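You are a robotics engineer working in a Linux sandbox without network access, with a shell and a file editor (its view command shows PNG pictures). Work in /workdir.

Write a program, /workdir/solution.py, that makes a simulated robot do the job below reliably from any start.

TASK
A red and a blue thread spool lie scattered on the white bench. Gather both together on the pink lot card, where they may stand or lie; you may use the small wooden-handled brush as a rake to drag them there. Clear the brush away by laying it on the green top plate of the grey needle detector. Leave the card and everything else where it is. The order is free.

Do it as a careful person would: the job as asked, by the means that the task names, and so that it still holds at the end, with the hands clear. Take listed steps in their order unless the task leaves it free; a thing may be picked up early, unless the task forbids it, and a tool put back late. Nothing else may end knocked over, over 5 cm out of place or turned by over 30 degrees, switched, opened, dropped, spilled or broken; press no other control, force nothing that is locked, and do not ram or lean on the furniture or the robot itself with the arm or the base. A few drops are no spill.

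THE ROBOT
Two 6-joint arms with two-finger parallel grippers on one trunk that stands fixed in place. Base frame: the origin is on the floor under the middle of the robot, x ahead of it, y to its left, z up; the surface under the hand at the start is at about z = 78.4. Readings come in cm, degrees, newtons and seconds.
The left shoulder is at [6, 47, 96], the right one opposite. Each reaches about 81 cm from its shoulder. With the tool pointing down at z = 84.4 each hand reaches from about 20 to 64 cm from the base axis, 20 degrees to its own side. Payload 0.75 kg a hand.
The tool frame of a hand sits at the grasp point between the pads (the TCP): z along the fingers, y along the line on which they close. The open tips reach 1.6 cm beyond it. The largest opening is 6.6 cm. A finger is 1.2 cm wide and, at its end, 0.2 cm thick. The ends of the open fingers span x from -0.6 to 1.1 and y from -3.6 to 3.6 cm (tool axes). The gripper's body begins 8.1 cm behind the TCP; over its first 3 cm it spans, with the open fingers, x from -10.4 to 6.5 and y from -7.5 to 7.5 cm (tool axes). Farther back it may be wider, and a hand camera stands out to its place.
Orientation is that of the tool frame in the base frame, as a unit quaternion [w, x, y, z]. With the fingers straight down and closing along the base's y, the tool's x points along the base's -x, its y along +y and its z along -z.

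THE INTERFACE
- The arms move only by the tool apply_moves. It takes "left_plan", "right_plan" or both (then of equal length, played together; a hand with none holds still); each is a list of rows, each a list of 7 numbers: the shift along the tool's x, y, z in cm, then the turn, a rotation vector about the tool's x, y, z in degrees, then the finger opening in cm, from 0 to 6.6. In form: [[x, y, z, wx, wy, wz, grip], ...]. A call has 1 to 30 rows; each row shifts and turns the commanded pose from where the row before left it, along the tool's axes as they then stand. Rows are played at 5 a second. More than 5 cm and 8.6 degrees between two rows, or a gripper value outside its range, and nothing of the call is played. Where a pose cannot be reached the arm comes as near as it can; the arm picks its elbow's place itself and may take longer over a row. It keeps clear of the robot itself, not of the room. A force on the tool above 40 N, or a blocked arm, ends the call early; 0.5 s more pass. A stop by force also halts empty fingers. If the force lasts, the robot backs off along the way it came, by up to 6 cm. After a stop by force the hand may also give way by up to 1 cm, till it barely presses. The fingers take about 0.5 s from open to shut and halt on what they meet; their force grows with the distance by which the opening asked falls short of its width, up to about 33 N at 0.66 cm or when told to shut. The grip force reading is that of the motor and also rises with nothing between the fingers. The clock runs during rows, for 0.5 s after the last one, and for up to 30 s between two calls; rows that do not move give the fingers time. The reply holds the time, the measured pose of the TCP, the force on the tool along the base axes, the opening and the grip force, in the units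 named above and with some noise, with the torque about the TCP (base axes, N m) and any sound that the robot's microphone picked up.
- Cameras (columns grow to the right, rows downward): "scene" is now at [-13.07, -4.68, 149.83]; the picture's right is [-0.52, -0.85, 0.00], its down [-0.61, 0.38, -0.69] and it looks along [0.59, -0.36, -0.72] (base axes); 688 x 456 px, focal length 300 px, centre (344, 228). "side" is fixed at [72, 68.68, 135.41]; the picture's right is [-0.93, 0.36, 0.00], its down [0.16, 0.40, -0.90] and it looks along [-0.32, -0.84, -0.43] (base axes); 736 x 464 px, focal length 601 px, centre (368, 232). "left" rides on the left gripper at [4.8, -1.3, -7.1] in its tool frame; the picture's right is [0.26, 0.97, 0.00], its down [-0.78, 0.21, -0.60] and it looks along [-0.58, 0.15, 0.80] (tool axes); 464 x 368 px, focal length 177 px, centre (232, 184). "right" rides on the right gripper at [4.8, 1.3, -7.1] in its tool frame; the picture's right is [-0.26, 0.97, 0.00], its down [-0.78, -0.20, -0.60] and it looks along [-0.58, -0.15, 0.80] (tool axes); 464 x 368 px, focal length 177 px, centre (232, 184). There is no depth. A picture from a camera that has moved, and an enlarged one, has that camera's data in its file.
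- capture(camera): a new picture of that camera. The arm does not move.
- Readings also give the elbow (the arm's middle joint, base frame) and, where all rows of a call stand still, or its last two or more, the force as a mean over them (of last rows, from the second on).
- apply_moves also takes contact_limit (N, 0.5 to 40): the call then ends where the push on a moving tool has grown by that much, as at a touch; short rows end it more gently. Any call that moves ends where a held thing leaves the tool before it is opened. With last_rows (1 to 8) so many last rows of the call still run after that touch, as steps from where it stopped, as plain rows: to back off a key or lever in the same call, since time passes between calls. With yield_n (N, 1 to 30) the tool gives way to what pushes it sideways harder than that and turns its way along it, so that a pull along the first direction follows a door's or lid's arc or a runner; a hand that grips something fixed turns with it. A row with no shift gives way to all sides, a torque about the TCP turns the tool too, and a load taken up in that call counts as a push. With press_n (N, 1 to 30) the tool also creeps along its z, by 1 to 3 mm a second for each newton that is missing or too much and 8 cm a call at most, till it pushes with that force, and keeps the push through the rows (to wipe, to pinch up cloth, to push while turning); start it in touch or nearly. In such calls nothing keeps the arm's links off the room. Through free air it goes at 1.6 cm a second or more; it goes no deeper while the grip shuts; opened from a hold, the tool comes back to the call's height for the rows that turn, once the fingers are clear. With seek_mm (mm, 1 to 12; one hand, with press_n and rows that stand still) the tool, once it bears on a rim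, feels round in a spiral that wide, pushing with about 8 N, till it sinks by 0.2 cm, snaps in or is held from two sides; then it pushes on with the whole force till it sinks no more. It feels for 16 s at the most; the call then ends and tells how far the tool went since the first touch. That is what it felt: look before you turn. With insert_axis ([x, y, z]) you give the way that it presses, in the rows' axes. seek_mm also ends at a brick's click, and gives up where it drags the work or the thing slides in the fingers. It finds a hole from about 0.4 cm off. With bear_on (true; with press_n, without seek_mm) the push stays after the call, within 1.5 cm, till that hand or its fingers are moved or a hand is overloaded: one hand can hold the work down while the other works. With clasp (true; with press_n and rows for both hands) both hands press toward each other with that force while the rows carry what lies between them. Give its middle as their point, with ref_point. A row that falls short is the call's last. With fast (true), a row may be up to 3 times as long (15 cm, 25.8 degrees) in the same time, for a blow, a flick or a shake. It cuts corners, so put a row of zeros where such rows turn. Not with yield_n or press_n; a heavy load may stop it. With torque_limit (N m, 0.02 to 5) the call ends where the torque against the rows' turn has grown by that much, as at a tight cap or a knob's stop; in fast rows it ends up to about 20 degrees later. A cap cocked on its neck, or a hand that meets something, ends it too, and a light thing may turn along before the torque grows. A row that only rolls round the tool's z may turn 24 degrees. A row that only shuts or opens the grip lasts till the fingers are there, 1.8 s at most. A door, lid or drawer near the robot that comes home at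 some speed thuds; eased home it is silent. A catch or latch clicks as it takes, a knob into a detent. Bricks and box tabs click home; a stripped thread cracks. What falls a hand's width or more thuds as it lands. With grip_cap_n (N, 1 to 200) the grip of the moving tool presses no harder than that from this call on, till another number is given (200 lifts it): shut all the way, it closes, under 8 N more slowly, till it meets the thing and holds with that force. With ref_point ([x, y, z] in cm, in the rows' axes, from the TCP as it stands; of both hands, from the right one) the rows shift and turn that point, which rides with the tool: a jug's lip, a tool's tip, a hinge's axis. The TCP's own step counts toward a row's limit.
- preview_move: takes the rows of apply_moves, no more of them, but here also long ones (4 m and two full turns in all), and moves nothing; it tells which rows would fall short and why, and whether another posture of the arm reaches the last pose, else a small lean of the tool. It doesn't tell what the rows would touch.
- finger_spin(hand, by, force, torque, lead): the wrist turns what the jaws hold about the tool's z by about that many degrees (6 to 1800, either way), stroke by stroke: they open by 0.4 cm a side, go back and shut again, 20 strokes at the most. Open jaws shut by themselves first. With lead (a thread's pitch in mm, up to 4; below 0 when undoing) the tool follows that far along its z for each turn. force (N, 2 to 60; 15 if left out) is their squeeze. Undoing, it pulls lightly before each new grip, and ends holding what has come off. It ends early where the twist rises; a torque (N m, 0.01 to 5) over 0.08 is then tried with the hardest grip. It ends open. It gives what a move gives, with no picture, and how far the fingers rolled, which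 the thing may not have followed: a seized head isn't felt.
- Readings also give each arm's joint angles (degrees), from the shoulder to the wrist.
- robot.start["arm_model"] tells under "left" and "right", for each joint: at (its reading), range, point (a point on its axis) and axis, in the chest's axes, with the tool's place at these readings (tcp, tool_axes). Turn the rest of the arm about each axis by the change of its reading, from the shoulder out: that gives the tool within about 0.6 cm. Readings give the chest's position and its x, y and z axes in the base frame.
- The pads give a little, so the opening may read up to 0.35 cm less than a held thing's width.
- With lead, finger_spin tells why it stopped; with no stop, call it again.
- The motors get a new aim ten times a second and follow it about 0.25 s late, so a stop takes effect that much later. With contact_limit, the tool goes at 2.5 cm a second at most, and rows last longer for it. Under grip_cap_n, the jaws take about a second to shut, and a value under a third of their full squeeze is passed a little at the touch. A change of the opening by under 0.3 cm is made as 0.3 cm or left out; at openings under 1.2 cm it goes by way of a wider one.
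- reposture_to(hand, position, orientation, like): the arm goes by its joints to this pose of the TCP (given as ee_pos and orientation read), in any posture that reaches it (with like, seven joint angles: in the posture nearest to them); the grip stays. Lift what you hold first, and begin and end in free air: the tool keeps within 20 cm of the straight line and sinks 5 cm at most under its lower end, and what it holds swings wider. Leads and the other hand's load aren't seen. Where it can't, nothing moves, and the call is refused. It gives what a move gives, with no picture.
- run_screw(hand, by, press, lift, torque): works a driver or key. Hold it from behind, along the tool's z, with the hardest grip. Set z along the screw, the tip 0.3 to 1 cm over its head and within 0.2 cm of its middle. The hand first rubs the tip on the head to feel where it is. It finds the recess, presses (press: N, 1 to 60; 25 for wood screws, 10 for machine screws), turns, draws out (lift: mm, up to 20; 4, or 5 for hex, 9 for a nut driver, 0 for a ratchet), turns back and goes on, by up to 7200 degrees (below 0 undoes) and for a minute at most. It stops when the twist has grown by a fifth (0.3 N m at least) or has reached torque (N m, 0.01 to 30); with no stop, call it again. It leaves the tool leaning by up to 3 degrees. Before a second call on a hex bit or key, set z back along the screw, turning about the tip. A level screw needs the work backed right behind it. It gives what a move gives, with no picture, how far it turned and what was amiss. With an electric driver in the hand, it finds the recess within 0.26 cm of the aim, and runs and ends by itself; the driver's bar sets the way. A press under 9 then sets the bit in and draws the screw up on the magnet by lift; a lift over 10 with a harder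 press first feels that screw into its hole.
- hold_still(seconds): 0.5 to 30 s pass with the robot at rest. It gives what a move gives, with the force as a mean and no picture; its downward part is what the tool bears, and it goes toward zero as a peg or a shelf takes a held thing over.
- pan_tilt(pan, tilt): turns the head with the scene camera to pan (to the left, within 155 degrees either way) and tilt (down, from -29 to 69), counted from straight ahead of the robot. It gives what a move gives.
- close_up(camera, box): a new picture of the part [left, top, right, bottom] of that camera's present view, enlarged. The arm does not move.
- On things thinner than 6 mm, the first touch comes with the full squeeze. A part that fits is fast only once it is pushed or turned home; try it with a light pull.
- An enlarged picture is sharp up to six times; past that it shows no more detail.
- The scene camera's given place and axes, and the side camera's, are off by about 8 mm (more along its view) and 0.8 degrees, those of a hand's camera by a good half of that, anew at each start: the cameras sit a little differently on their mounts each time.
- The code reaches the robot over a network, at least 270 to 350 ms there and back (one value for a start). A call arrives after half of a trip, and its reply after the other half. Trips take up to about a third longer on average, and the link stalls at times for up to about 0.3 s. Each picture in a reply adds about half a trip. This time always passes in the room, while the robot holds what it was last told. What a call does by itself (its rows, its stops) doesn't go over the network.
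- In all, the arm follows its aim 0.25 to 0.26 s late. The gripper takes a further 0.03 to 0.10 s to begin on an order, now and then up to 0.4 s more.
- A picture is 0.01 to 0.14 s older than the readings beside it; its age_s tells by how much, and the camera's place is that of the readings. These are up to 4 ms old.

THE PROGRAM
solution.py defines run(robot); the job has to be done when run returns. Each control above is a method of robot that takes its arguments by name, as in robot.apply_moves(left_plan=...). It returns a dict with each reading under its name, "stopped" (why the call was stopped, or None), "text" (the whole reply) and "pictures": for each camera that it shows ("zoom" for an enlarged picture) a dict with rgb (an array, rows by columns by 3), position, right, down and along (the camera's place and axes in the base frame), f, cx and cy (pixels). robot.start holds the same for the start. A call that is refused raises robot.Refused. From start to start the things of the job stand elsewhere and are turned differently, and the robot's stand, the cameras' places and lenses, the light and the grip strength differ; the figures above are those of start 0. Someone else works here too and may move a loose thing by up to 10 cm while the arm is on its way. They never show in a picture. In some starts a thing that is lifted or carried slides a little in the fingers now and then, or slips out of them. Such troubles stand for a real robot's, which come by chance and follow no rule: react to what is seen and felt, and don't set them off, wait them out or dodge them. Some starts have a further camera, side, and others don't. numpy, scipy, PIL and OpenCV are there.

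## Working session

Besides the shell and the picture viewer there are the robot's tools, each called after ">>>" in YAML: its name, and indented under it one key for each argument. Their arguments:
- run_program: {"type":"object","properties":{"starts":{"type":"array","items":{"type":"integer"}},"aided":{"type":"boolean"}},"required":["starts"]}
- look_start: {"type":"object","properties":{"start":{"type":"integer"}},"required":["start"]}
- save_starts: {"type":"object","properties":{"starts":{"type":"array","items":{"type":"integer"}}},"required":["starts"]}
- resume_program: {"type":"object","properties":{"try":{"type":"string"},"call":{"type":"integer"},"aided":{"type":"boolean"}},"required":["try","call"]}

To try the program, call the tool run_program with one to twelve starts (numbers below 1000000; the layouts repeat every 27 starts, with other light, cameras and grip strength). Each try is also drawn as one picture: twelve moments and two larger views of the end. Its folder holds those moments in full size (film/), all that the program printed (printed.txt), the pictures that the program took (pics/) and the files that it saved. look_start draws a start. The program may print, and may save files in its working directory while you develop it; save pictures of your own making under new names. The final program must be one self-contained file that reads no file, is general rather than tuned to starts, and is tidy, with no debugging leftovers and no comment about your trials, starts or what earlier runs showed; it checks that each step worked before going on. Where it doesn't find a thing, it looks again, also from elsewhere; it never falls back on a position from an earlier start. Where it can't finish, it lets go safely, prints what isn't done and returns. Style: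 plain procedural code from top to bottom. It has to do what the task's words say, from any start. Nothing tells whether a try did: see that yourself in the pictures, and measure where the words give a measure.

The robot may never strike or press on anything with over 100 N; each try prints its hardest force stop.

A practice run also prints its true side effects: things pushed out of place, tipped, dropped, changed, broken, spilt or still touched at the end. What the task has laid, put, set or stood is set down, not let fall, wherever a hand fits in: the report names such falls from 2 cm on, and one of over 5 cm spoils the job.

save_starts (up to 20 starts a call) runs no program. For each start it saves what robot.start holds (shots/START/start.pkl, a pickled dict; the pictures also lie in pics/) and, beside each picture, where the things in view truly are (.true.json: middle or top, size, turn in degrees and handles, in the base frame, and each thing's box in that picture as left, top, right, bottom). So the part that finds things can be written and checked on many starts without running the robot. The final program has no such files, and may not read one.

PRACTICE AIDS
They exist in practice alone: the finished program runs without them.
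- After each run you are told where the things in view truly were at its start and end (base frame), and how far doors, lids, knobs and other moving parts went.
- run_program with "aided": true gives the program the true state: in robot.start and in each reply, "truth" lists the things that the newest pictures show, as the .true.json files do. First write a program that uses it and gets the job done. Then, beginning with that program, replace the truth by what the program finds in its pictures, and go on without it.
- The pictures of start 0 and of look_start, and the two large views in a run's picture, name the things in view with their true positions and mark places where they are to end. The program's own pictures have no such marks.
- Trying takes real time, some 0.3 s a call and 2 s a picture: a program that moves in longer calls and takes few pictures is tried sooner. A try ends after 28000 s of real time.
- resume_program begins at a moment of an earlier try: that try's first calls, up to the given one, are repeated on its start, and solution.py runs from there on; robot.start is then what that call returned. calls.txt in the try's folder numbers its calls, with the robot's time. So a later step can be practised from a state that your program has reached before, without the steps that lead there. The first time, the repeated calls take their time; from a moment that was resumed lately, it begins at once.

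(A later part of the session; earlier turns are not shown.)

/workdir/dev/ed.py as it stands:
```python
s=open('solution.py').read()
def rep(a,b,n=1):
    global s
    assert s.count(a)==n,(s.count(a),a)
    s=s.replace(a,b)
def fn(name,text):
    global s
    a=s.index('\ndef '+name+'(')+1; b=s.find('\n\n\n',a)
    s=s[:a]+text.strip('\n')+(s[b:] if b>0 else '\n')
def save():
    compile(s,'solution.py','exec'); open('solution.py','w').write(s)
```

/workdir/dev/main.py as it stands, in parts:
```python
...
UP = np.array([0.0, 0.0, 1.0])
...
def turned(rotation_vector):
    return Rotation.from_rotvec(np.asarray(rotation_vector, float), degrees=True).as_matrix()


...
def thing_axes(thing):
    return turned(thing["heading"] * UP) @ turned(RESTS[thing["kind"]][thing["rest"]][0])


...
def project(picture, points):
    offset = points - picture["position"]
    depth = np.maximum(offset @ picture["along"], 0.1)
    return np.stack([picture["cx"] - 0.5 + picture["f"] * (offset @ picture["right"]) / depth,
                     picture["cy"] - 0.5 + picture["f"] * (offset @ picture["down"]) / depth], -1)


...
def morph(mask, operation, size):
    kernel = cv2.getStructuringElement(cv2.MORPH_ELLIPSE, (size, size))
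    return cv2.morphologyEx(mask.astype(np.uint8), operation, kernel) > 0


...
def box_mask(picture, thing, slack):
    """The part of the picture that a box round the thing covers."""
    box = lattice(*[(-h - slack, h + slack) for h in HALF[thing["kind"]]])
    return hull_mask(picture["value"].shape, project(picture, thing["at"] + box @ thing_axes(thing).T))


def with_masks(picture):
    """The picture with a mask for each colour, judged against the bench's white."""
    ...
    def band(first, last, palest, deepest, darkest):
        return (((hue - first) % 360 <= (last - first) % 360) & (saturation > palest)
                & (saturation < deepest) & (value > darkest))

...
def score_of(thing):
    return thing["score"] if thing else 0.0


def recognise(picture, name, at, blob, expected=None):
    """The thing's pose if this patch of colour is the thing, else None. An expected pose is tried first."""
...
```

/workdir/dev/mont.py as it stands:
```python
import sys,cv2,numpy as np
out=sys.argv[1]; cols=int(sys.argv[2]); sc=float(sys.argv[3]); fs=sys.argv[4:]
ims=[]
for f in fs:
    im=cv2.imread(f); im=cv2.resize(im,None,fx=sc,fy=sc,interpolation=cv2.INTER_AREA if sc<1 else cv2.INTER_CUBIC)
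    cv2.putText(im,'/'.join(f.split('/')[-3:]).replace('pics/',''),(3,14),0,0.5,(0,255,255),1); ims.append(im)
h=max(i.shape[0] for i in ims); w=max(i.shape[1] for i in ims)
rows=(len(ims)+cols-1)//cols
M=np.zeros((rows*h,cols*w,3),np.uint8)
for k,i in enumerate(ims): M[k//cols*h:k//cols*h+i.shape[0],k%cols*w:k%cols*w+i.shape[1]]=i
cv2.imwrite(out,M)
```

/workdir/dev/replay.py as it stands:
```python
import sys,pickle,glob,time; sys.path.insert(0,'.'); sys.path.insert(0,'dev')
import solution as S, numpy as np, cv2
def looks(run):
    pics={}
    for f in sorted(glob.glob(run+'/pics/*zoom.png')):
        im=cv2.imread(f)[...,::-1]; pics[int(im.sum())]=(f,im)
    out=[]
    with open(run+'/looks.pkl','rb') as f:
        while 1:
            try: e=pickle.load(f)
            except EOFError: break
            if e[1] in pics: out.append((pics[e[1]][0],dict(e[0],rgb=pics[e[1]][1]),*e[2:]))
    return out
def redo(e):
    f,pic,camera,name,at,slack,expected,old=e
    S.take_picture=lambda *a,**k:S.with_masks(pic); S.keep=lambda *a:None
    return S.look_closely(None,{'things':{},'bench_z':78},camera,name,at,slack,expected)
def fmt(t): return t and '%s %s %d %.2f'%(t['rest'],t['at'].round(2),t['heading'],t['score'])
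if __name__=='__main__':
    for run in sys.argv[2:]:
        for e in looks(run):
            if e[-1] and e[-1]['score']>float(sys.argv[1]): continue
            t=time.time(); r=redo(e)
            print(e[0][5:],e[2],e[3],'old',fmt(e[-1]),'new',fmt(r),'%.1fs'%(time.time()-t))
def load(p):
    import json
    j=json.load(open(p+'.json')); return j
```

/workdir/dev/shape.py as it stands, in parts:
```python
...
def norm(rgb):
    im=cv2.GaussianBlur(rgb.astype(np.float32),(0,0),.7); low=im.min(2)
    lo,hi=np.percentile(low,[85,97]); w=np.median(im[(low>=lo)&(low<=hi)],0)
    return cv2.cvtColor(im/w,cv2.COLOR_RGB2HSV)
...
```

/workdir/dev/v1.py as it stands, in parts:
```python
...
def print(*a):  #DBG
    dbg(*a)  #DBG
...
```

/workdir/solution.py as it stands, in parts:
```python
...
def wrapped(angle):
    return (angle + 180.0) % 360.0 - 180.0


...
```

View /workdir/runs/021_start145/film.png

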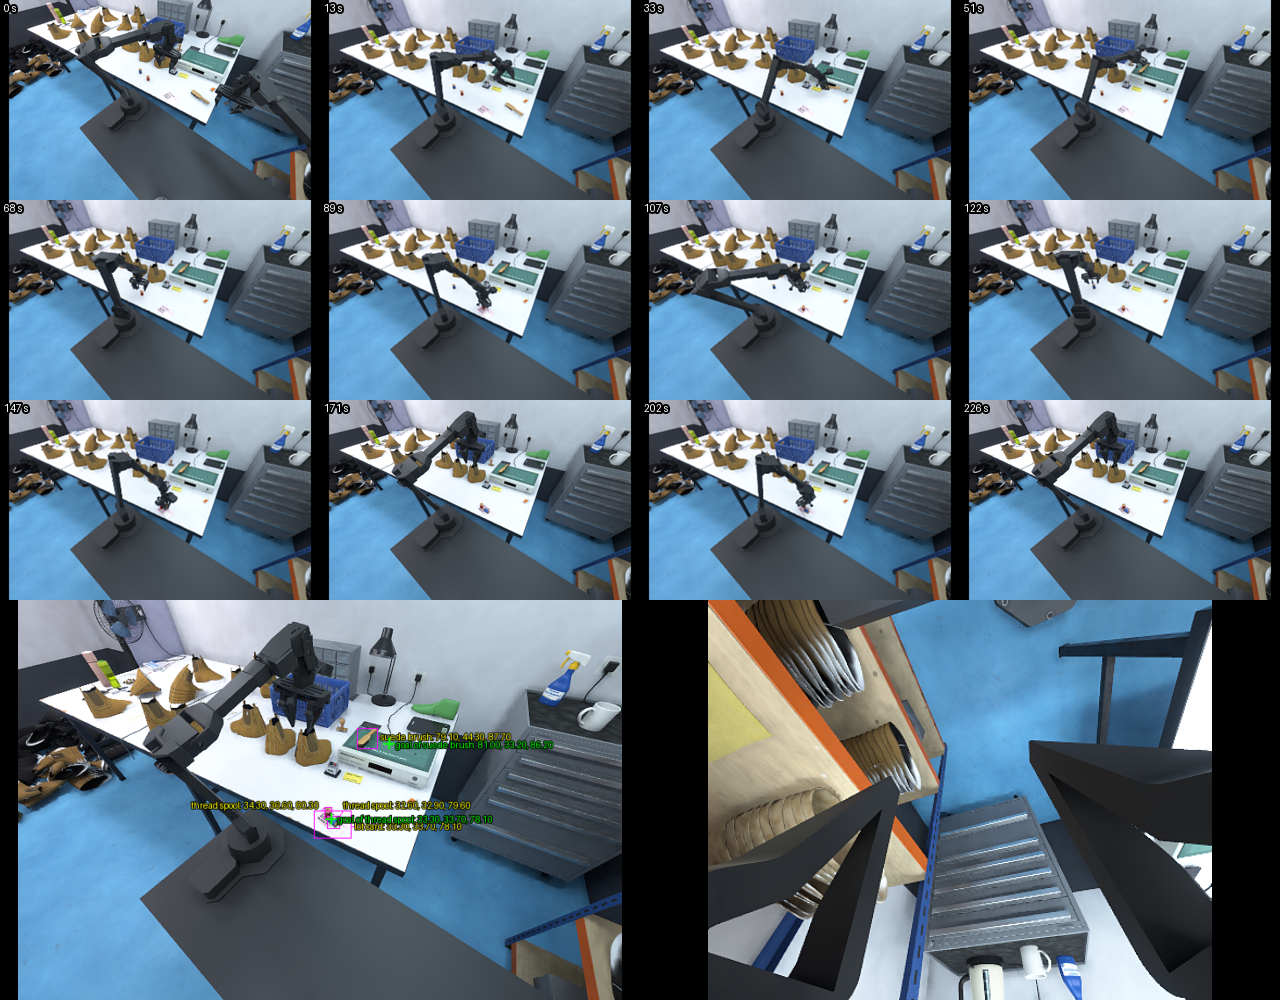

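View /workdir/runs/021_start148/film.png

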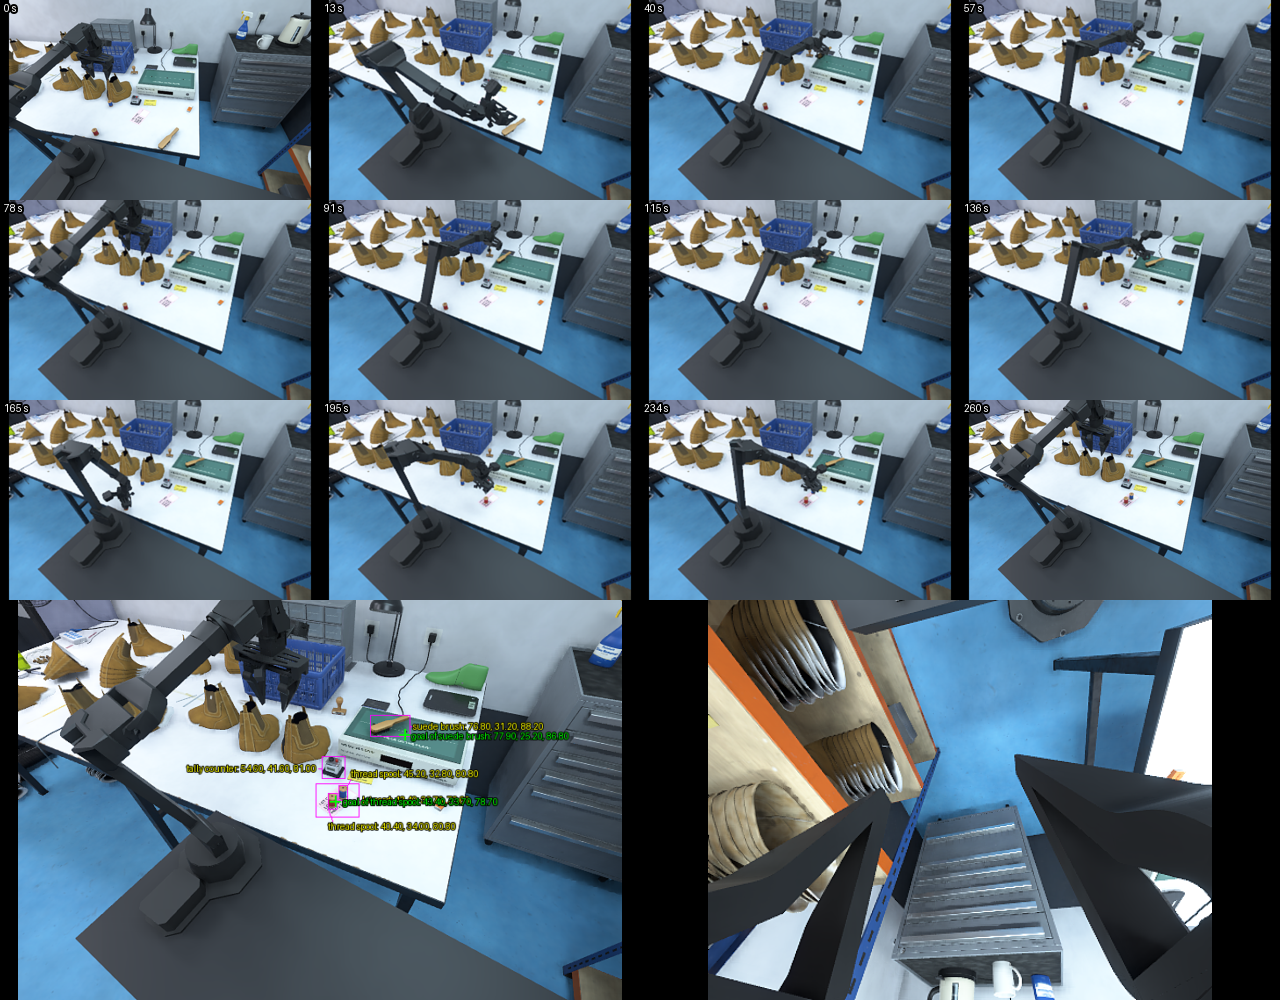

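```bash
cd /workdir && P=runs/021_start145/pics; python dev/mont.py /tmp/a.png 4 0.55 $P/{099,100,101,107,114,124,150,151,158,164,171,194}_zoom.png; P=runs/021_start148/pics; python dev/mont.py /tmp/b.png 3 0.6 $P/{025,053,054,070,071,080,085,095,122}_zoom.png; sed -n 90,135p runs/021_start145/calls.txt | tr '\n' '|'
```

```text
90 119.2 s apply_moves|91 119.5 s close_up|92 122.1 s apply_moves|93 122.4 s close_up|94 124.3 s apply_moves|95 124.6 s close_up|96 126.5 s apply_moves|97 126.8 s close_up|98 128.5 s apply_moves|99 130.3 s apply_moves|100 132.9 s apply_moves|101 136.2 s apply_moves|102 139.4 s apply_moves|103 142.4 s apply_moves|104 144.1 s apply_moves|105 144.4 s close_up|106 145.8 s apply_moves|107 146.8 s apply_moves|108 147.9 s apply_moves|109 148.9 s apply_moves|110 149.9 s apply_moves|111 150.9 s apply_moves|112 152.0 s apply_moves|113 153.0 s apply_moves|114 154.0 s apply_moves|115 155.0 s apply_moves|116 156.0 s apply_moves|117 157.0 s apply_moves|118 158.0 s apply_moves|119 159.0 s apply_moves|120 160.6 s apply_moves|121 163.8 s apply_moves|122 166.4 s apply_moves|123 167.9 s reposture_to|124 170.3 s reposture_to|125 170.6 s capture|126 171.2 s close_up|127 171.7 s close_up|128 172.3 s close_up|129 172.8 s close_up|130 173.4 s close_up|131 176.4 s reposture_to|132 177.9 s reposture_to|133 179.2 s apply_moves|134 180.9 s apply_moves|135 181.2 s close_up|
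```

View /tmp/a.png

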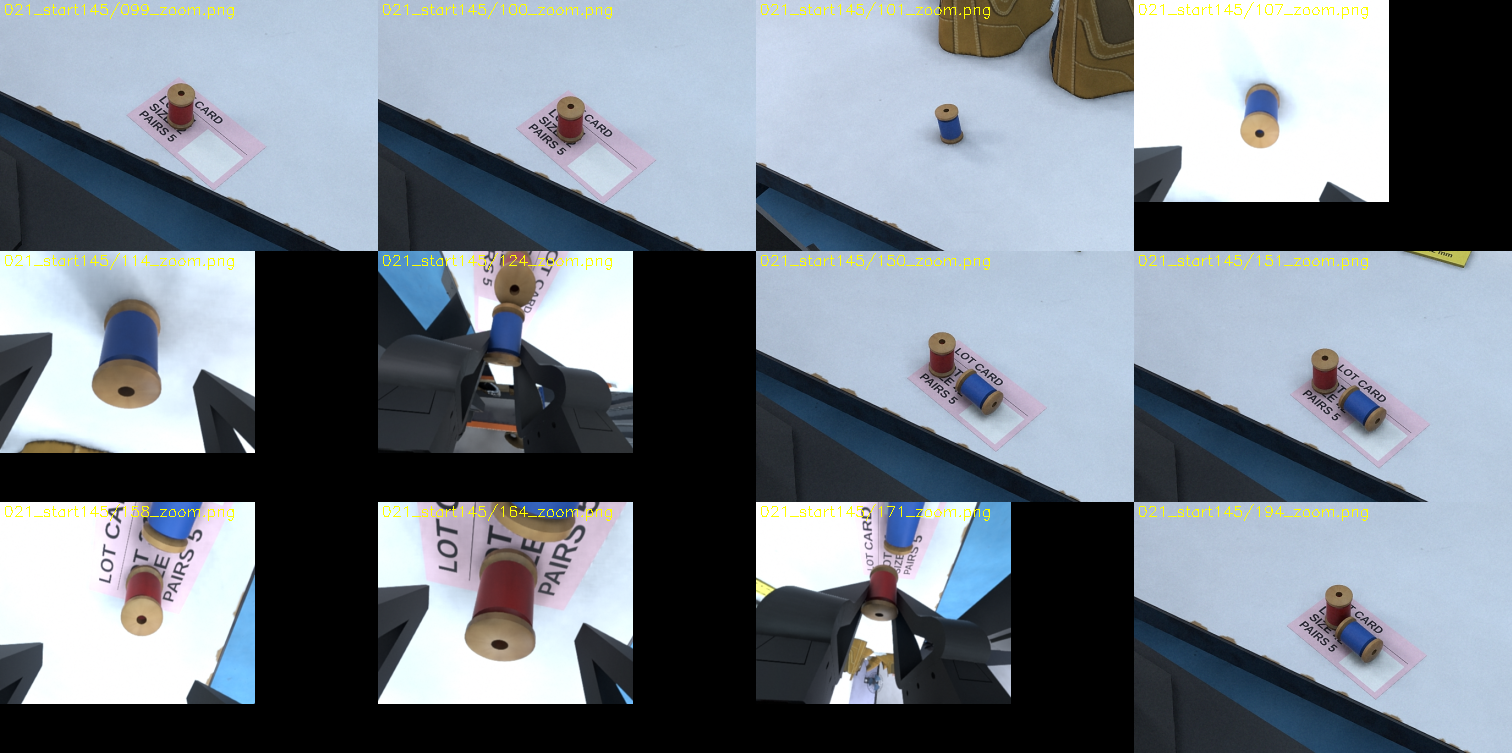

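View /tmp/b.png

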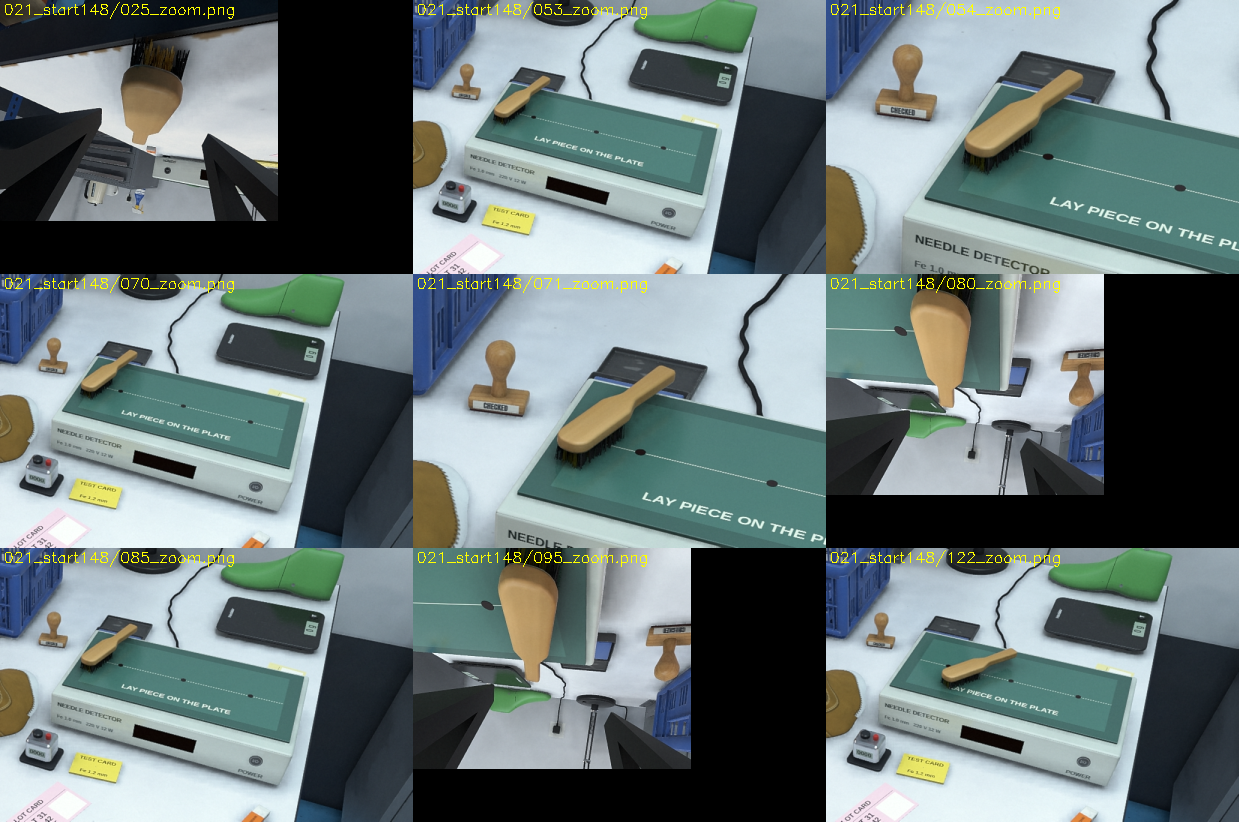

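```bash
cd /workdir && cp solution.py dev/final1.py && cp dev/main.py solution.py
```

```text
(no output)
```

>>> run_program:
  starts: [145]

```text
start 145: the program ran to its end; ended at 191 s after 147 calls; force stops 0; side effects: none; picture: runs/023_start145/film.png
truly, at the start (base frame, cm): thread spool middle [37.9, 72.2, 80.2], turned -167.0 degrees; lot card top [32.4, 33.7, 78.1], turned -104.0 degrees; thread spool middle [35.7, 60.5, 80.2], turned 155.0 degrees; suede brush middle [45.8, 16.7, 79.5], turned 80.0 degrees; detector plate top [81.0, 33.2, 86.2], turned -84.0 degrees; lot card middle [32.4, 33.7, 78.1], turned -101.0 degrees; zero key middle [57.9, 48.6, 83.2], slid to -0.0 (shut 0.0, open 0.5); count key middle [57.6, 50.6, 83.2], slid to -0.0 (shut 0.0, open 0.5); eraser middle [61.3, 12.5, 78.7], turned -14.0 degrees; tally counter middle [57.7, 49.8, 80.5], turned -84.0 degrees; detector test card middle [59.8, 40.0, 78.3], turned -78.0 degrees
truly, at the end (base frame, cm): thread spool middle [32.5, 33.3, 80.3], turned 74.0 degrees; lot card top [32.4, 33.7, 78.1], turned -104.0 degrees; thread spool middle [33.1, 37.0, 80.3], turned 115.0 degrees; suede brush middle [79.0, 44.3, 87.7], turned 179.0 degrees; detector plate top [81.0, 33.2, 86.2], turned -84.0 degrees; lot card middle [32.4, 33.7, 78.1], turned -101.0 degrees; zero key middle [57.9, 48.6, 83.2], slid to -0.0 (shut 0.0, open 0.5); count key middle [57.6, 50.6, 83.2], slid to -0.0 (shut 0.0, open 0.5)
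truly, parts that move: zero key slides from 0 (shut) to 5 (open) mm: -0 at the start, -0 to -0 on the way, -0 at the end; count key slides from 0 (shut) to 5 (open) mm: -0 at the start, -0 to -0 on the way, -0 at the end; detector power key slides from 0 (shut) to 2 (open) mm: -0 at the start, -0 to -0 on the way, -0 at the end
```

```bash
cd /workdir && cat runs/023_start145/log.txt | awk '/Moving the red/{p=1} p' | cut -c1-150 | head -90
```

```text
Moving the red spool onto the card with the left hand.
    style 10 0 0 0 o6.6 skew -29 cost 0.0+0.0 t 54.9
    look ('upright', ([36.59, 60.72, 79.48]), 49, (0.93)) tcp [33.42 58.91 90.9 ]
    look ('upright', ([36.32, 60.87, 79.79]), 49, (0.96)) tcp [34.45 59.85 85.84]
    look ('upright', ([36.26, 60.92, 79.83]), 49, (0.94)) tcp [35.01 60.33 84.22]
    look ('upright', ([36.19, 60.98, 79.88]), 49, (0.94)) tcp [35.53 60.71 82.19]
    off [-0.06  0.05 -0.03] press -0.4 [-11.2, -4.1, 4.3]
    gap 1.99 shift [ 1.67  1.89 -0.06] [-25.  12.   0. 131.   2.  27.  -7.]
    to [32.  35.  79.9] -20.0 put 0.0
    path z [2. 2. 2. 2. 2. 2. 2. 2. 2. 2. 2. 2. 2.]
    carried [-0.4  0.3  1.4] 1.99 [ 20.   0.   0. 139.  -0.  32.   1.]
    sheet (([2.2, 0.7, 1.8]), 92, (0.83))
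     low 1.5 [-4.51  2.16  1.22] 4.2 1.99
     low 1.2 [-4.42  2.16  1.01] 5.2 1.99
     low 1.0 [-4.32  2.11  0.89] 5.3 1.99
     low 0.7 [-4.19  2.06  0.71] 7.1 1.99
     low 0.4 [-4.08  2.01  0.41] 6.4 1.99
     low 0.2 [-4.12  2.01  0.21] 7.6 1.99
     low -0.1 [-4.06  1.98 -0.09] 6.6 1.99
     low -0.3 [-4.14  2.03 -0.3 ] 6.8 1.99
     low -0.6 [-4.06  2.04 -0.59] 7.4 1.99
     low -0.8 [-4.06  2.02 -0.75] 7.5 1.99
     low -1.1 [-4.08  2.02 -0.99] 7.1 1.99
     low -1.3 [-4.09  2.04 -1.19] 6.2 1.99
     low -1.6 [-4.08  2.04 -1.48] 7.0 1.99
     low -1.9 [-4.01  1.97 -1.64] 9.7 1.99
     low -2.1 [-3.9   1.98 -1.69] 20.3 1.99
  seen plate upright [79.2 32.  85.9] 96 score 1.00 z 85.5
  seen brush upright [77.4 42.9 87.3] 179 score 0.97 z 87.0
  seen card upright [31.5 32.6 77.8] 79 score 1.00 z 78.2
  seen red spool upright [32.2 35.9 79.9] 35 score 0.94 z 79.6
  seen blue spool upright [36.6 70.6 79.9] 51 score 0.91 z 79.1
Moving the blue spool onto the card with the left hand.
    style 10 0 0 0 o6.6 skew -11 cost 0.0+0.2 t 112.7
    look ('upright', ([38.69, 72.81, 79.47]), 51, (0.9)) tcp [36.3  70.73 90.35]
    look None tcp [36.99 71.52 86.28]
The blue spool is not where it was seen.
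  seen plate upright [79.2 32.  85.9] 96 score 1.00 z 85.5
  seen brush upright [77.4 42.9 87.3] 179 score 0.98 z 87.0
  seen card upright [31.5 32.6 77.8] 79 score 1.00 z 78.2
  seen red spool upright [32.2 35.9 79.9] 35 score 0.94 z 79.6
  seen blue spool upright [36.1 75.5 79.9] 56 score 0.91 z 79.1
Moving the blue spool onto the card with the left hand.
    style 10 0 0 0 o6.6 skew -15 cost 0.0+0.2 t 131.5
    look ('upright', ([38.18, 77.9 , 79.46]), 56, (0.92)) tcp [36.12 76.01 90.07]
    look ('upright', ([37.9 , 77.89, 79.8 ]), 56, (0.96)) tcp [36.63 76.68 86.08]
    look ('upright', ([37.82, 77.93, 79.8 ]), 56, (0.95)) tcp [36.69 76.8  84.05]
    look ('upright', ([37.75, 77.99, 79.84]), 56, (0.95)) tcp [37.15 77.36 82.04]
    off [0.01 0.12 0.02] press -0.6 [-10.8, -9.8, 3.6]
    gap 1.99 shift [ 1.61  2.47 -0.1 ] [-45.  26.   0. 106.   2.  38.  -6.]
    to [31.1 30.3 79.9] -80.0 put 0.2
    path z [2. 2. 2. 2. 2. 2. 2. 2. 2. 2. 2. 2. 2. 2. 2. 2. 5. 7. 8. 8. 7. 2.]
    carried [0.  0.2 1.9] 1.99 [ 22.   3.   0. 133.  13.  39. -67.]
    sheet None
     low 2.6 [-0.08 -0.04  2.54] 5.7 1.99
     low 2.0 [ 0.12 -0.03  2.12] 6.7 1.99
     low 1.6 [-0.01 -0.11  1.72] 7.5 1.99
     low 1.3 [ 0.02 -0.08  1.39] 6.6 1.99
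     low 1.1 [ 0.07 -0.11  1.22] 6.5 1.99
     low 0.8 [ 0.05 -0.1   0.87] 6.3 1.99
     low 0.6 [ 0.05 -0.1   0.65] 6.4 1.99
     low 0.3 [ 0.08 -0.11  0.36] 6.2 1.99
     low 0.1 [ 0.13 -0.14  0.26] 8.7 1.99
     low -0.2 [ 0.19 -0.15  0.25] 14.5 1.99
  seen plate upright [79.2 32.  85.9] 96 score 1.00 z 85.5
  seen brush upright [77.4 42.9 87.3] 179 score 0.98 z 87.1
  seen card upright [31.5 32.6 77.8] 79 score 0.98 z 78.2
  seen red spool upright [32.2 35.9 79.9] 35 score 0.91 z 79.7
  seen blue spool upright [31.6 32.2 79.9] 30 score 0.92 z 79.6
Done: both spools are on the card and the brush lies on the plate.
```

```bash
cd /workdir && for d in runs/01[4-9]_* runs/023_*; do [ -f $d/log.txt ] && grep -h "^    sheet" $d/log.txt | sed "s/^    sheet/$(basename $d)/" | tr -d '()[],' ; done | awk '{n++; if($2=="None"){none++; print} else if($NF<0.9|| ($5>8&&$5<172)||($5<-8&&$5>-172) || $2*$2+$3*$3>2.2) print} END{print n, none}' | tr -s ' ' | paste - - - | column -t -s$'\t'; cat dev/nones.py
```

```text
import sys; sys.path.insert(0,'dev')
from replay import *
for run in sorted(glob.glob('runs/%s_*'%sys.argv[1])):
    if not glob.glob(run+'/looks.pkl'): continue
    L=[e[0][-12:-9].strip('/')+':'+e[3].split()[0]+(':%.2f'%e[-1]['score'] if e[-1] else '') for e in looks(run) if e[6] and S.score_of(e[-1])<float(sys.argv[2])]
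    if L: print(run[5:],*L)bash: column: command not found
```

```bash
cd /workdir && for d in runs/01[4-9]_* runs/023_*; do [ -f $d/log.txt ] && grep -h "^    sheet" $d/log.txt | sed "s/^    sheet/$(basename $d)/" | tr -d '()[],' ; done | awk '{n++; if($2=="None"){none++; print} else if($NF<0.9|| ($5>8&&$5<172)||($5<-8&&$5>-172) || $2*$2+$3*$3>2.2) print} END{print n, none}' | tr -s ' ' | paste -d'|' - - - ; cat dev/replay.py
```

```text
015_start110 None|015_start114 -0.5 -0.5 0.4 4 0.85|017_start16 None
017_start3 -0.5 0.3 -0.6 -2 0.57|017_start7 -0.7 -0.4 -0.7 2 0.56|018_start16 -0. -0.5 -1.3 -6 0.56
019_start126 -0.4 -0.9 -0.6 0 0.66|019_start128 0.2 -0.9 -0.6 -3 0.61|023_start145 2.2 0.7 1.8 92 0.83
023_start145 None|100 3|
import sys,pickle,glob,time; sys.path.insert(0,'.'); sys.path.insert(0,'dev')
import solution as S, numpy as np, cv2
def looks(run):
    pics={}
    for f in sorted(glob.glob(run+'/pics/*zoom.png')):
        im=cv2.imread(f)[...,::-1]; pics[int(im.sum())]=(f,im)
    out=[]
    with open(run+'/looks.pkl','rb') as f:
        while 1:
            try: e=pickle.load(f)
            except EOFError: break
            if e[1] in pics: out.append((pics[e[1]][0],dict(e[0],rgb=pics[e[1]][1]),*e[2:]))
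    return out
def redo(e):
    f,pic,camera,name,at,slack,expected,old=e
    S.take_picture=lambda *a,**k:S.with_masks(pic); S.keep=lambda *a:None
    return S.look_closely(None,{'things':{},'bench_z':78},camera,name,at,slack,expected)
def fmt(t): return t and '%s %s %d %.2f'%(t['rest'],t['at'].round(2),t['heading'],t['score'])
if __name__=='__main__':
    for run in sys.argv[2:]:
        for e in looks(run):
            if e[-1] and e[-1]['score']>float(sys.argv[1]): continue
            t=time.time(); r=redo(e)
            print(e[0][5:],e[2],e[3],'old',fmt(e[-1]),'new',fmt(r),'%.1fs'%(time.time()-t))
def load(p):
    import json
    j=json.load(open(p+'.json')); return j
```

```bash
cd /workdir && cat > dev/cards.py <<'E'
import sys; sys.path.insert(0,'dev')
from replay import *
import warnings; warnings.simplefilter('ignore')
E=[]
for run in sorted(glob.glob('runs/01[4-9]_*')+glob.glob('runs/023_*')):
    if not glob.glob(run+'/looks.pkl'): continue
    E+=[e for e in looks(run) if len(e)==8 and e[3]=='card' and e[2] in('left','right') and e[6]]
pickle.dump(E,open('dev/cards.pkl','wb'))
print(len(E))
bad=[e for e in E if S.score_of(e[-1])<0.9]
ims=[]
for e in bad:
    im=e[1]['rgb'][...,::-1].copy(); p=S.with_masks(e[1]); m=im.copy(); m[p['masks']['pink']]=(255,0,255)
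    for t,c in((e[6],(0,200,0)),(e[7],(0,0,255))):
        if t:
            q=S.project(p,t['at']+np.array([[-6.35,-3.8,0],[6.35,-3.8,0],[6.35,3.8,0],[-6.35,3.8,0]])@S.thing_axes(t).T)
            cv2.polylines(m,[q.astype(np.int32)],True,c,2)
    cv2.putText(im,e[0][5:].replace('pics/',''),(3,360),0,0.6,(0,255,255),2)
    ims.append(cv2.resize(np.hstack([im,m]),(600,238)))
while len(ims)%3: ims.append(ims[0]*0)
cv2.imwrite('/tmp/a.png',np.vstack([np.hstack(ims[i:i+3]) for i in range(0,len(ims),3)]))
E
python dev/cards.py 2>/dev/null
```

```text
100
```

View /tmp/a.png

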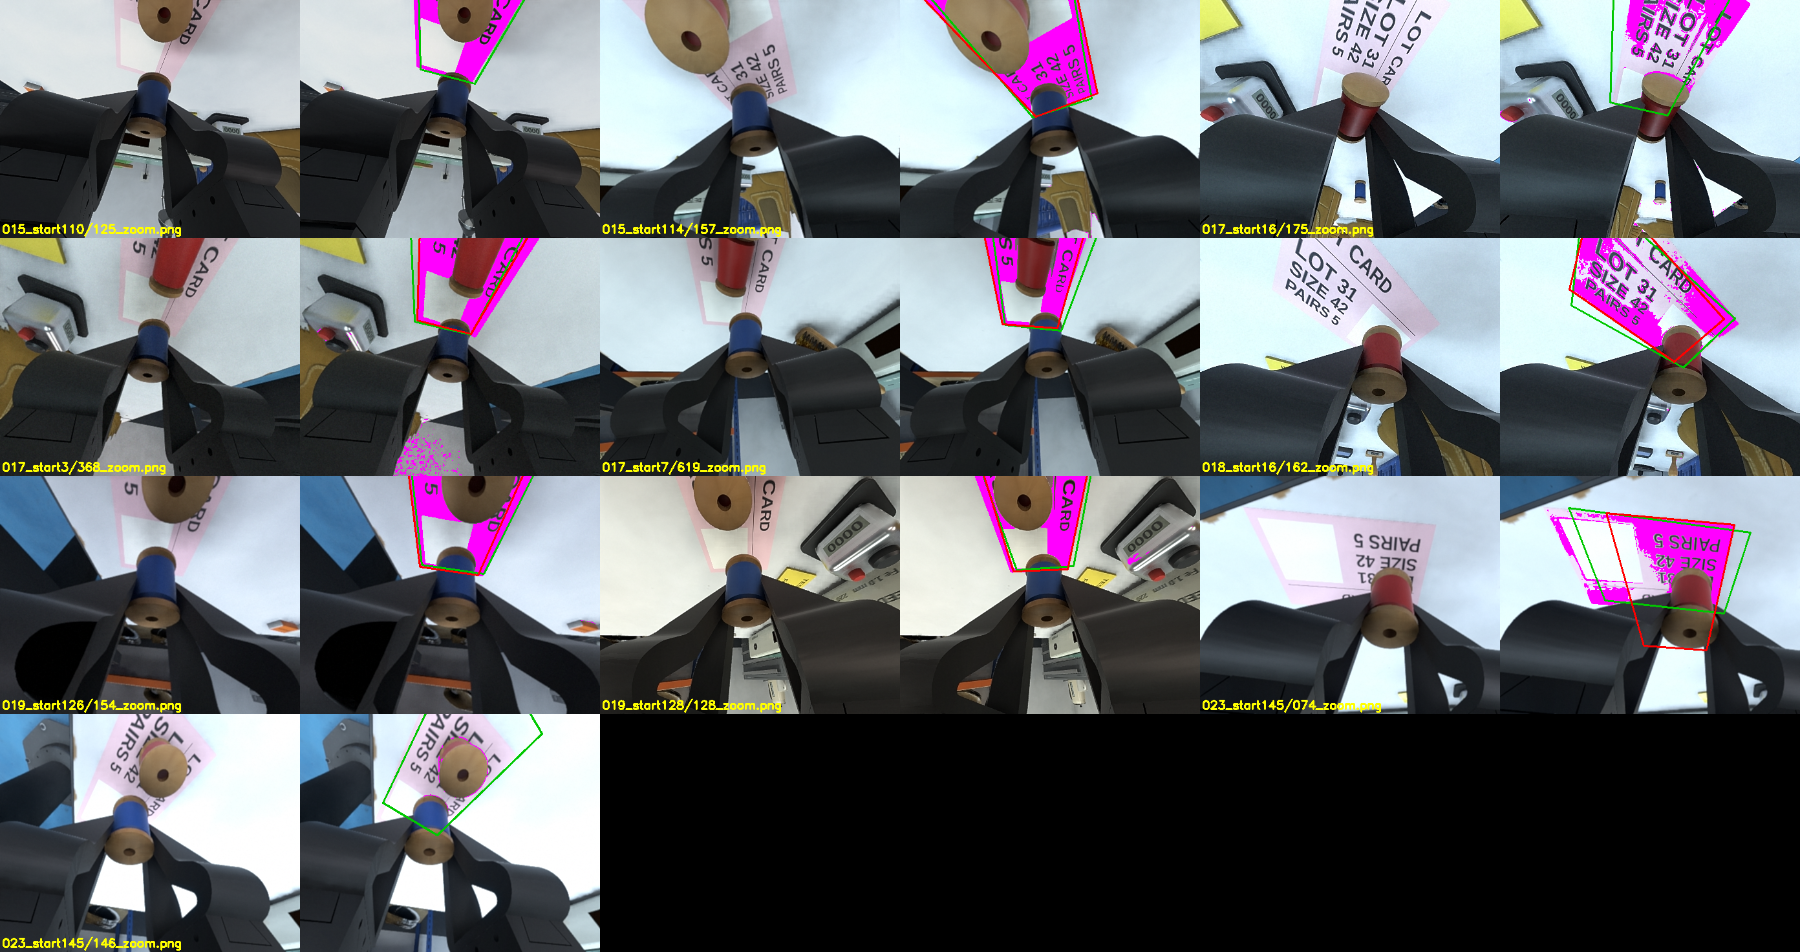

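```bash
cd /workdir && python - <<'E'
import sys; sys.path.insert(0,'dev')
import ed
ed.rep('''             "pink": band(315, 8, 0.065, 0.3, 0.55), "yellow": band(48, 70, 0.35, 1.1, 0.45),
''','''             "pink": band(315, 8, 0.065, 0.3, 0.55), "lilac": band(280, 8, 0.035, 0.3, 0.8),
             "yellow": band(48, 70, 0.35, 1.1, 0.45),
''')
ed.rep('''        near.insert(0, (at, picture["masks"]["wood"]))  # The bristles cut its wood into several patches.
''','''        near.insert(0, (at, picture["masks"]["wood"]))  # The bristles cut its wood into several patches.
    if expected and name == "card":  # So do the spools with its pink.
        near.insert(0, (at, morph(picture["masks"]["pink"], cv2.MORPH_OPEN, 5) & box_mask(picture, expected, slack / 2)))
''')
ed.rep('''    if name == "brush" and score_of(thing) < 0.85:
        picture["masks"]["wood"] |= picture["masks"]["sheen"]
''','''    if (name == "brush" or name == "card" and expected) and score_of(thing) < 0.85:
        picture["masks"]["wood"] |= picture["masks"]["sheen"]
        picture["masks"]["pink"] |= picture["masks"]["lilac"]
''')
ed.rep('''(recognise(picture, name, *patch, expected) for patch in near[:3])''','''(recognise(picture, name, *patch, expected) for patch in near[:3] if patch[1].any())''')
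ed.save()
E
cat > dev/cards2.py <<'E'
import sys; sys.path.insert(0,'dev')
from replay import *
E=pickle.load(open('dev/cards.pkl','rb'))
ims=[]
for e in E:
    t=time.time(); r=redo(e); o=e[-1]
    d=np.linalg.norm(r['at']-o['at']) if r and o else 9
    if d>0.25 or S.score_of(r)<0.9 or S.score_of(o)<0.9:
        print(e[0][5:-9],'old',fmt(o),'new',fmt(r),'exp',e[6]['at'].round(1),round(e[6]['heading']),'%.1fs'%(time.time()-t))
        m=e[1]['rgb'][...,::-1].copy(); p=e[1]
        for t,c in((e[6],(0,200,0)),(r,(0,0,255))):
            if t:
                q=S.project(p,t['at']+np.array([[-6.35,-3.8,0],[6.35,-3.8,0],[6.35,3.8,0],[-6.35,3.8,0]])@S.thing_axes(t).T)
                cv2.polylines(m,[q.astype(np.int32)],True,c,2)
        cv2.putText(m,e[0][5:].replace('pics/',''),(3,360),0,0.6,(0,255,255),2); ims.append(cv2.resize(m,(348,276)))
while len(ims)%5: ims.append(ims[0]*0)
cv2.imwrite('/tmp/a.png',np.vstack([np.hstack(ims[i:i+5]) for i in range(0,len(ims),5)]))
E
python dev/cards2.py 2>/dev/null | sed 's/upright //g'
```

```text
015_start109/pics/076 old [42.61  4.12 77.42] 132 1.00 new [42.88  3.82 77.41] 132 1.00 exp [42.7  4.2 77.4] 129 0.0s
015_start110/pics/125 old None new [51.01  5.03 77.93] 129 1.00 exp [51.5  5.  77.6] 131 0.0s
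015_start114/pics/157 old [ 35.55 -34.23  78.26] 69 0.85 new [ 35.55 -34.22  78.28] 69 0.99 exp [ 36.  -33.8  77.8] 65 0.0s
015_start115/pics/096 old [ 41.4  -18.4   78.42] -89 1.00 new [ 41.31 -18.38  78.7 ] -89 0.96 exp [ 40.2 -18.8  78.1] -87 0.0s
017_start16/pics/175 old None new [44.32 43.67 77.33] 64 0.99 exp [45.1 43.4 76.7] 70 0.1s
017_start3/pics/368 old [44.95 36.61 77.39] 99 0.57 new [44.91 35.54 78.64] 99 0.99 exp [45.5 36.3 78. ] 101 0.0s
017_start7/pics/619 old [ 39.66 -17.88  77.79] 96 0.56 new [ 39.74 -17.76  78.07] 95 1.00 exp [ 40.4 -17.5  78.4] 95 0.0s
018_start16/pics/162 old [45.31 43.25 75.52] 64 0.56 new [44.82 44.1  76.83] 64 0.92 exp [45.4 43.7 76.8] 70 0.0s
018_start20/pics/215 old [ 46.94 -25.72  77.07] 115 1.00 new [ 46.98 -25.57  77.27] 114 1.00 exp [ 47.7 -25.2  77. ] 117 0.0s
019_start126/pics/154 old [33.61 34.   77.16] 87 0.66 new [33.95 34.84 78.08] 87 1.00 exp [34.1 34.9 77.8] 87 0.0s
019_start128/pics/128 old [ 47.43 -25.96  77.51] 114 0.61 new [ 46.87 -25.43  78.47] 115 1.00 exp [ 47.3 -25.   78.1] 118 0.0s
023_start145/pics/074 old [35.44 35.2  79.57] 171 0.83 new [32.83 33.35 78.24] 81 0.98 exp [33.2 34.5 77.7] 79 0.0s
023_start145/pics/146 old None new [32.54 33.19 77.96] 80 0.99 exp [33.1 35.1 77.7] 79 0.0s
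```

View /tmp/a.png

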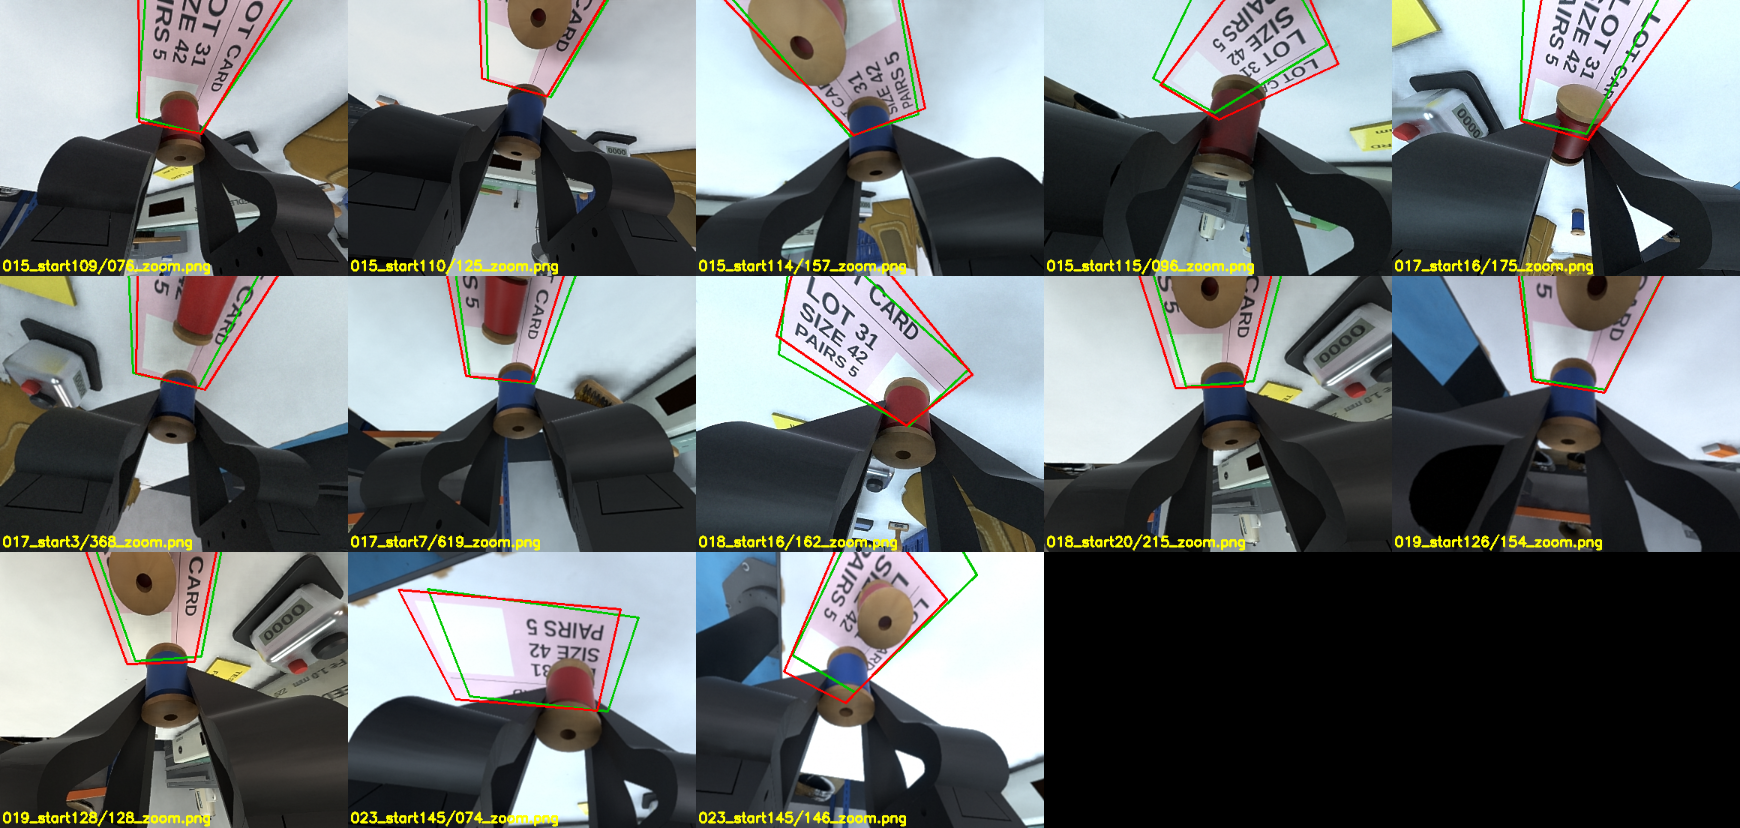

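```bash
cd /workdir && grep -h "^    carried" runs/01[4-9]_*/log.txt | tr -d '[]' | awk '{print $4}' | sort -n | awk '{a[NR]=$1} END{print a[1],a[2],a[3],a[5],a[10],a[int(NR/2)],a[NR],NR}'
cat > dev/cards3.py <<'E'
import sys; sys.path.insert(0,'dev')
import replay
from replay import *
import types
src=open('solution.py').read()
E=pickle.load(open('dev/cards.pkl','rb'))
ref=[]
for e in E:
    r=redo(e); ref.append(e[-1] if S.score_of(e[-1])>0.95 else r)
old='morph(picture["masks"]["pink"], cv2.MORPH_OPEN, 5) & box_mask(picture, expected, slack / 2)'
for new in (old,old.replace('5)','3)'),old.replace(' / 2',''),old.replace('5)','3)').replace(' / 2',''),'np.any([blob for _, blob in near], 0)'):
    M=types.ModuleType('solution'); exec(src.replace(old,new),M.__dict__); replay.S=M
    rng=np.random.default_rng(0); err=[]; none=0
    for e,t in zip(E,ref):
        for k in range(3):
            a=rng.uniform(0,6.28); d=k*np.array([np.cos(a),np.sin(a),rng.normal()*0.3])
            x=dict(e[6],at=t['at']+d); r=replay.redo((*e[:4],x['at'],e[5],x,None))
            if S.score_of(r)<0.8 or abs(S.wrapped(2*(r['heading']-x['heading'])))>30: none+=1
            else: err.append(np.linalg.norm(r['at']-t['at']))
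    print(new[-50:],'none',none,np.percentile(err,[50,90,97,99,100]).round(2))
E
python dev/cards3.py 2>/dev/null
```

```text
-4. -2.7 -2.5 0.5 0.7 2.2 3.1 181
_OPEN, 5) & box_mask(picture, expected, slack / 2) none 0 [0.02 0.13 0.41 0.92 1.6 ]
_OPEN, 3) & box_mask(picture, expected, slack / 2) none 0 [0.02 0.1  0.53 0.92 1.6 ]
ORPH_OPEN, 5) & box_mask(picture, expected, slack) none 0 [0.02 0.08 0.38 0.92 1.6 ]
ORPH_OPEN, 3) & box_mask(picture, expected, slack) none 0 [0.02 0.06 0.54 0.92 1.6 ]
np.any([blob for _, blob in near], 0) none 0 [0.01 0.06 0.42 0.92 1.6 ]
```

```bash
cd /workdir && python - <<'E'
import sys; sys.path.insert(0,'dev')
import ed
ed.rep('''    if expected and name == "card":  # So do the spools with its pink.
        near.insert(0, (at, morph(picture["masks"]["pink"], cv2.MORPH_OPEN, 5) & box_mask(picture, expected, slack / 2)))
''','''    if expected and name == "card" and len(near) > 1:
        near.insert(0, (at, np.any([blob for _, blob in near], 0)))  # The spools may cut its pink apart.
''')
ed.rep(''' for patch in near[:3] if patch[1].any())''',''' for patch in near[:3])''')
ed.rep('''    if not seen or seen["score"] < 0.8 or np.linalg.norm(seen["at"] - expected["at"]) > 3.0:
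        seen = expected
    return seen["at"] + turned(wrapped(2 * (seen["heading"] - card["heading"])) / 2 * UP) @ (place - card["at"])
''','''    if score_of(seen) > 0.8 and np.linalg.norm(seen["at"] - expected["at"]) < 3.5:
        turn = wrapped(2 * (seen["heading"] - card["heading"])) / 2
        if abs(turn) < 15:
            return seen["at"] + turned(turn * UP) @ (place - card["at"])
    return place + world["shift"][hand]
''')
ed.rep('''             "yellow": band(48, 70, 0.35, 1.1, 0.45),
             "green": band(145, 188, 0.15, 0.6, 0.22), "floor": band(190, 213, 0.35, 1.1, 0.2),
             "pale": (saturation < 0.21) & (value > 0.45), "dark": value < 0.35,
             "bristles": morph((value < 0.5) | brass, cv2.MORPH_CLOSE, 7)}
''','''             "yellow": band(48, 70, 0.35, 1.1, 0.45), "green": band(145, 188, 0.15, 0.6, 0.22),
             "floor": band(190, 213, 0.35, 1.1, 0.2), "pale": (saturation < 0.21) & (value > 0.45),
             "dark": value < 0.35, "bristles": morph((value < 0.5) | brass, cv2.MORPH_CLOSE, 7)}
''')
ed.save()
E
python dev/cards2.py 2>/dev/null | sed 's/upright //g' | cut -c1-110; cp solution.py dev/main.py; cp solution.py dev/v7.py
```

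```text
015_start110/pics/125 old None new [51.01  5.04 77.93] 129 1.00 exp [51.5  5.  77.6] 131 0.0s
015_start114/pics/157 old [ 35.55 -34.23  78.26] 69 0.85 new [ 35.49 -34.34  78.43] 69 0.85 exp [ 36.  -33.8  
017_start16/pics/175 old None new [44.39 43.79 77.33] 64 0.99 exp [45.1 43.4 76.7] 70 0.1s
017_start3/pics/368 old [44.95 36.61 77.39] 99 0.57 new [44.9  35.6  78.56] 99 0.99 exp [45.5 36.3 78. ] 101 0
017_start7/pics/619 old [ 39.66 -17.88  77.79] 96 0.56 new [ 39.74 -17.77  78.08] 95 0.99 exp [ 40.4 -17.5  78
018_start16/pics/162 old [45.31 43.25 75.52] 64 0.56 new [44.82 44.08 76.84] 63 0.94 exp [45.4 43.7 76.8] 70 0
019_start126/pics/154 old [33.61 34.   77.16] 87 0.66 new [33.95 34.85 78.08] 87 1.00 exp [34.1 34.9 77.8] 87 
019_start128/pics/128 old [ 47.43 -25.96  77.51] 114 0.61 new [ 46.86 -25.43  78.48] 115 1.00 exp [ 47.3 -25. 
023_start145/pics/074 old [35.44 35.2  79.57] 171 0.83 new [32.82 33.34 78.26] 81 0.87 exp [33.2 34.5 77.7] 79
023_start145/pics/146 old None new [32.54 33.2  77.91] 80 0.97 exp [33.1 35.1 77.7] 79 0.0s
```

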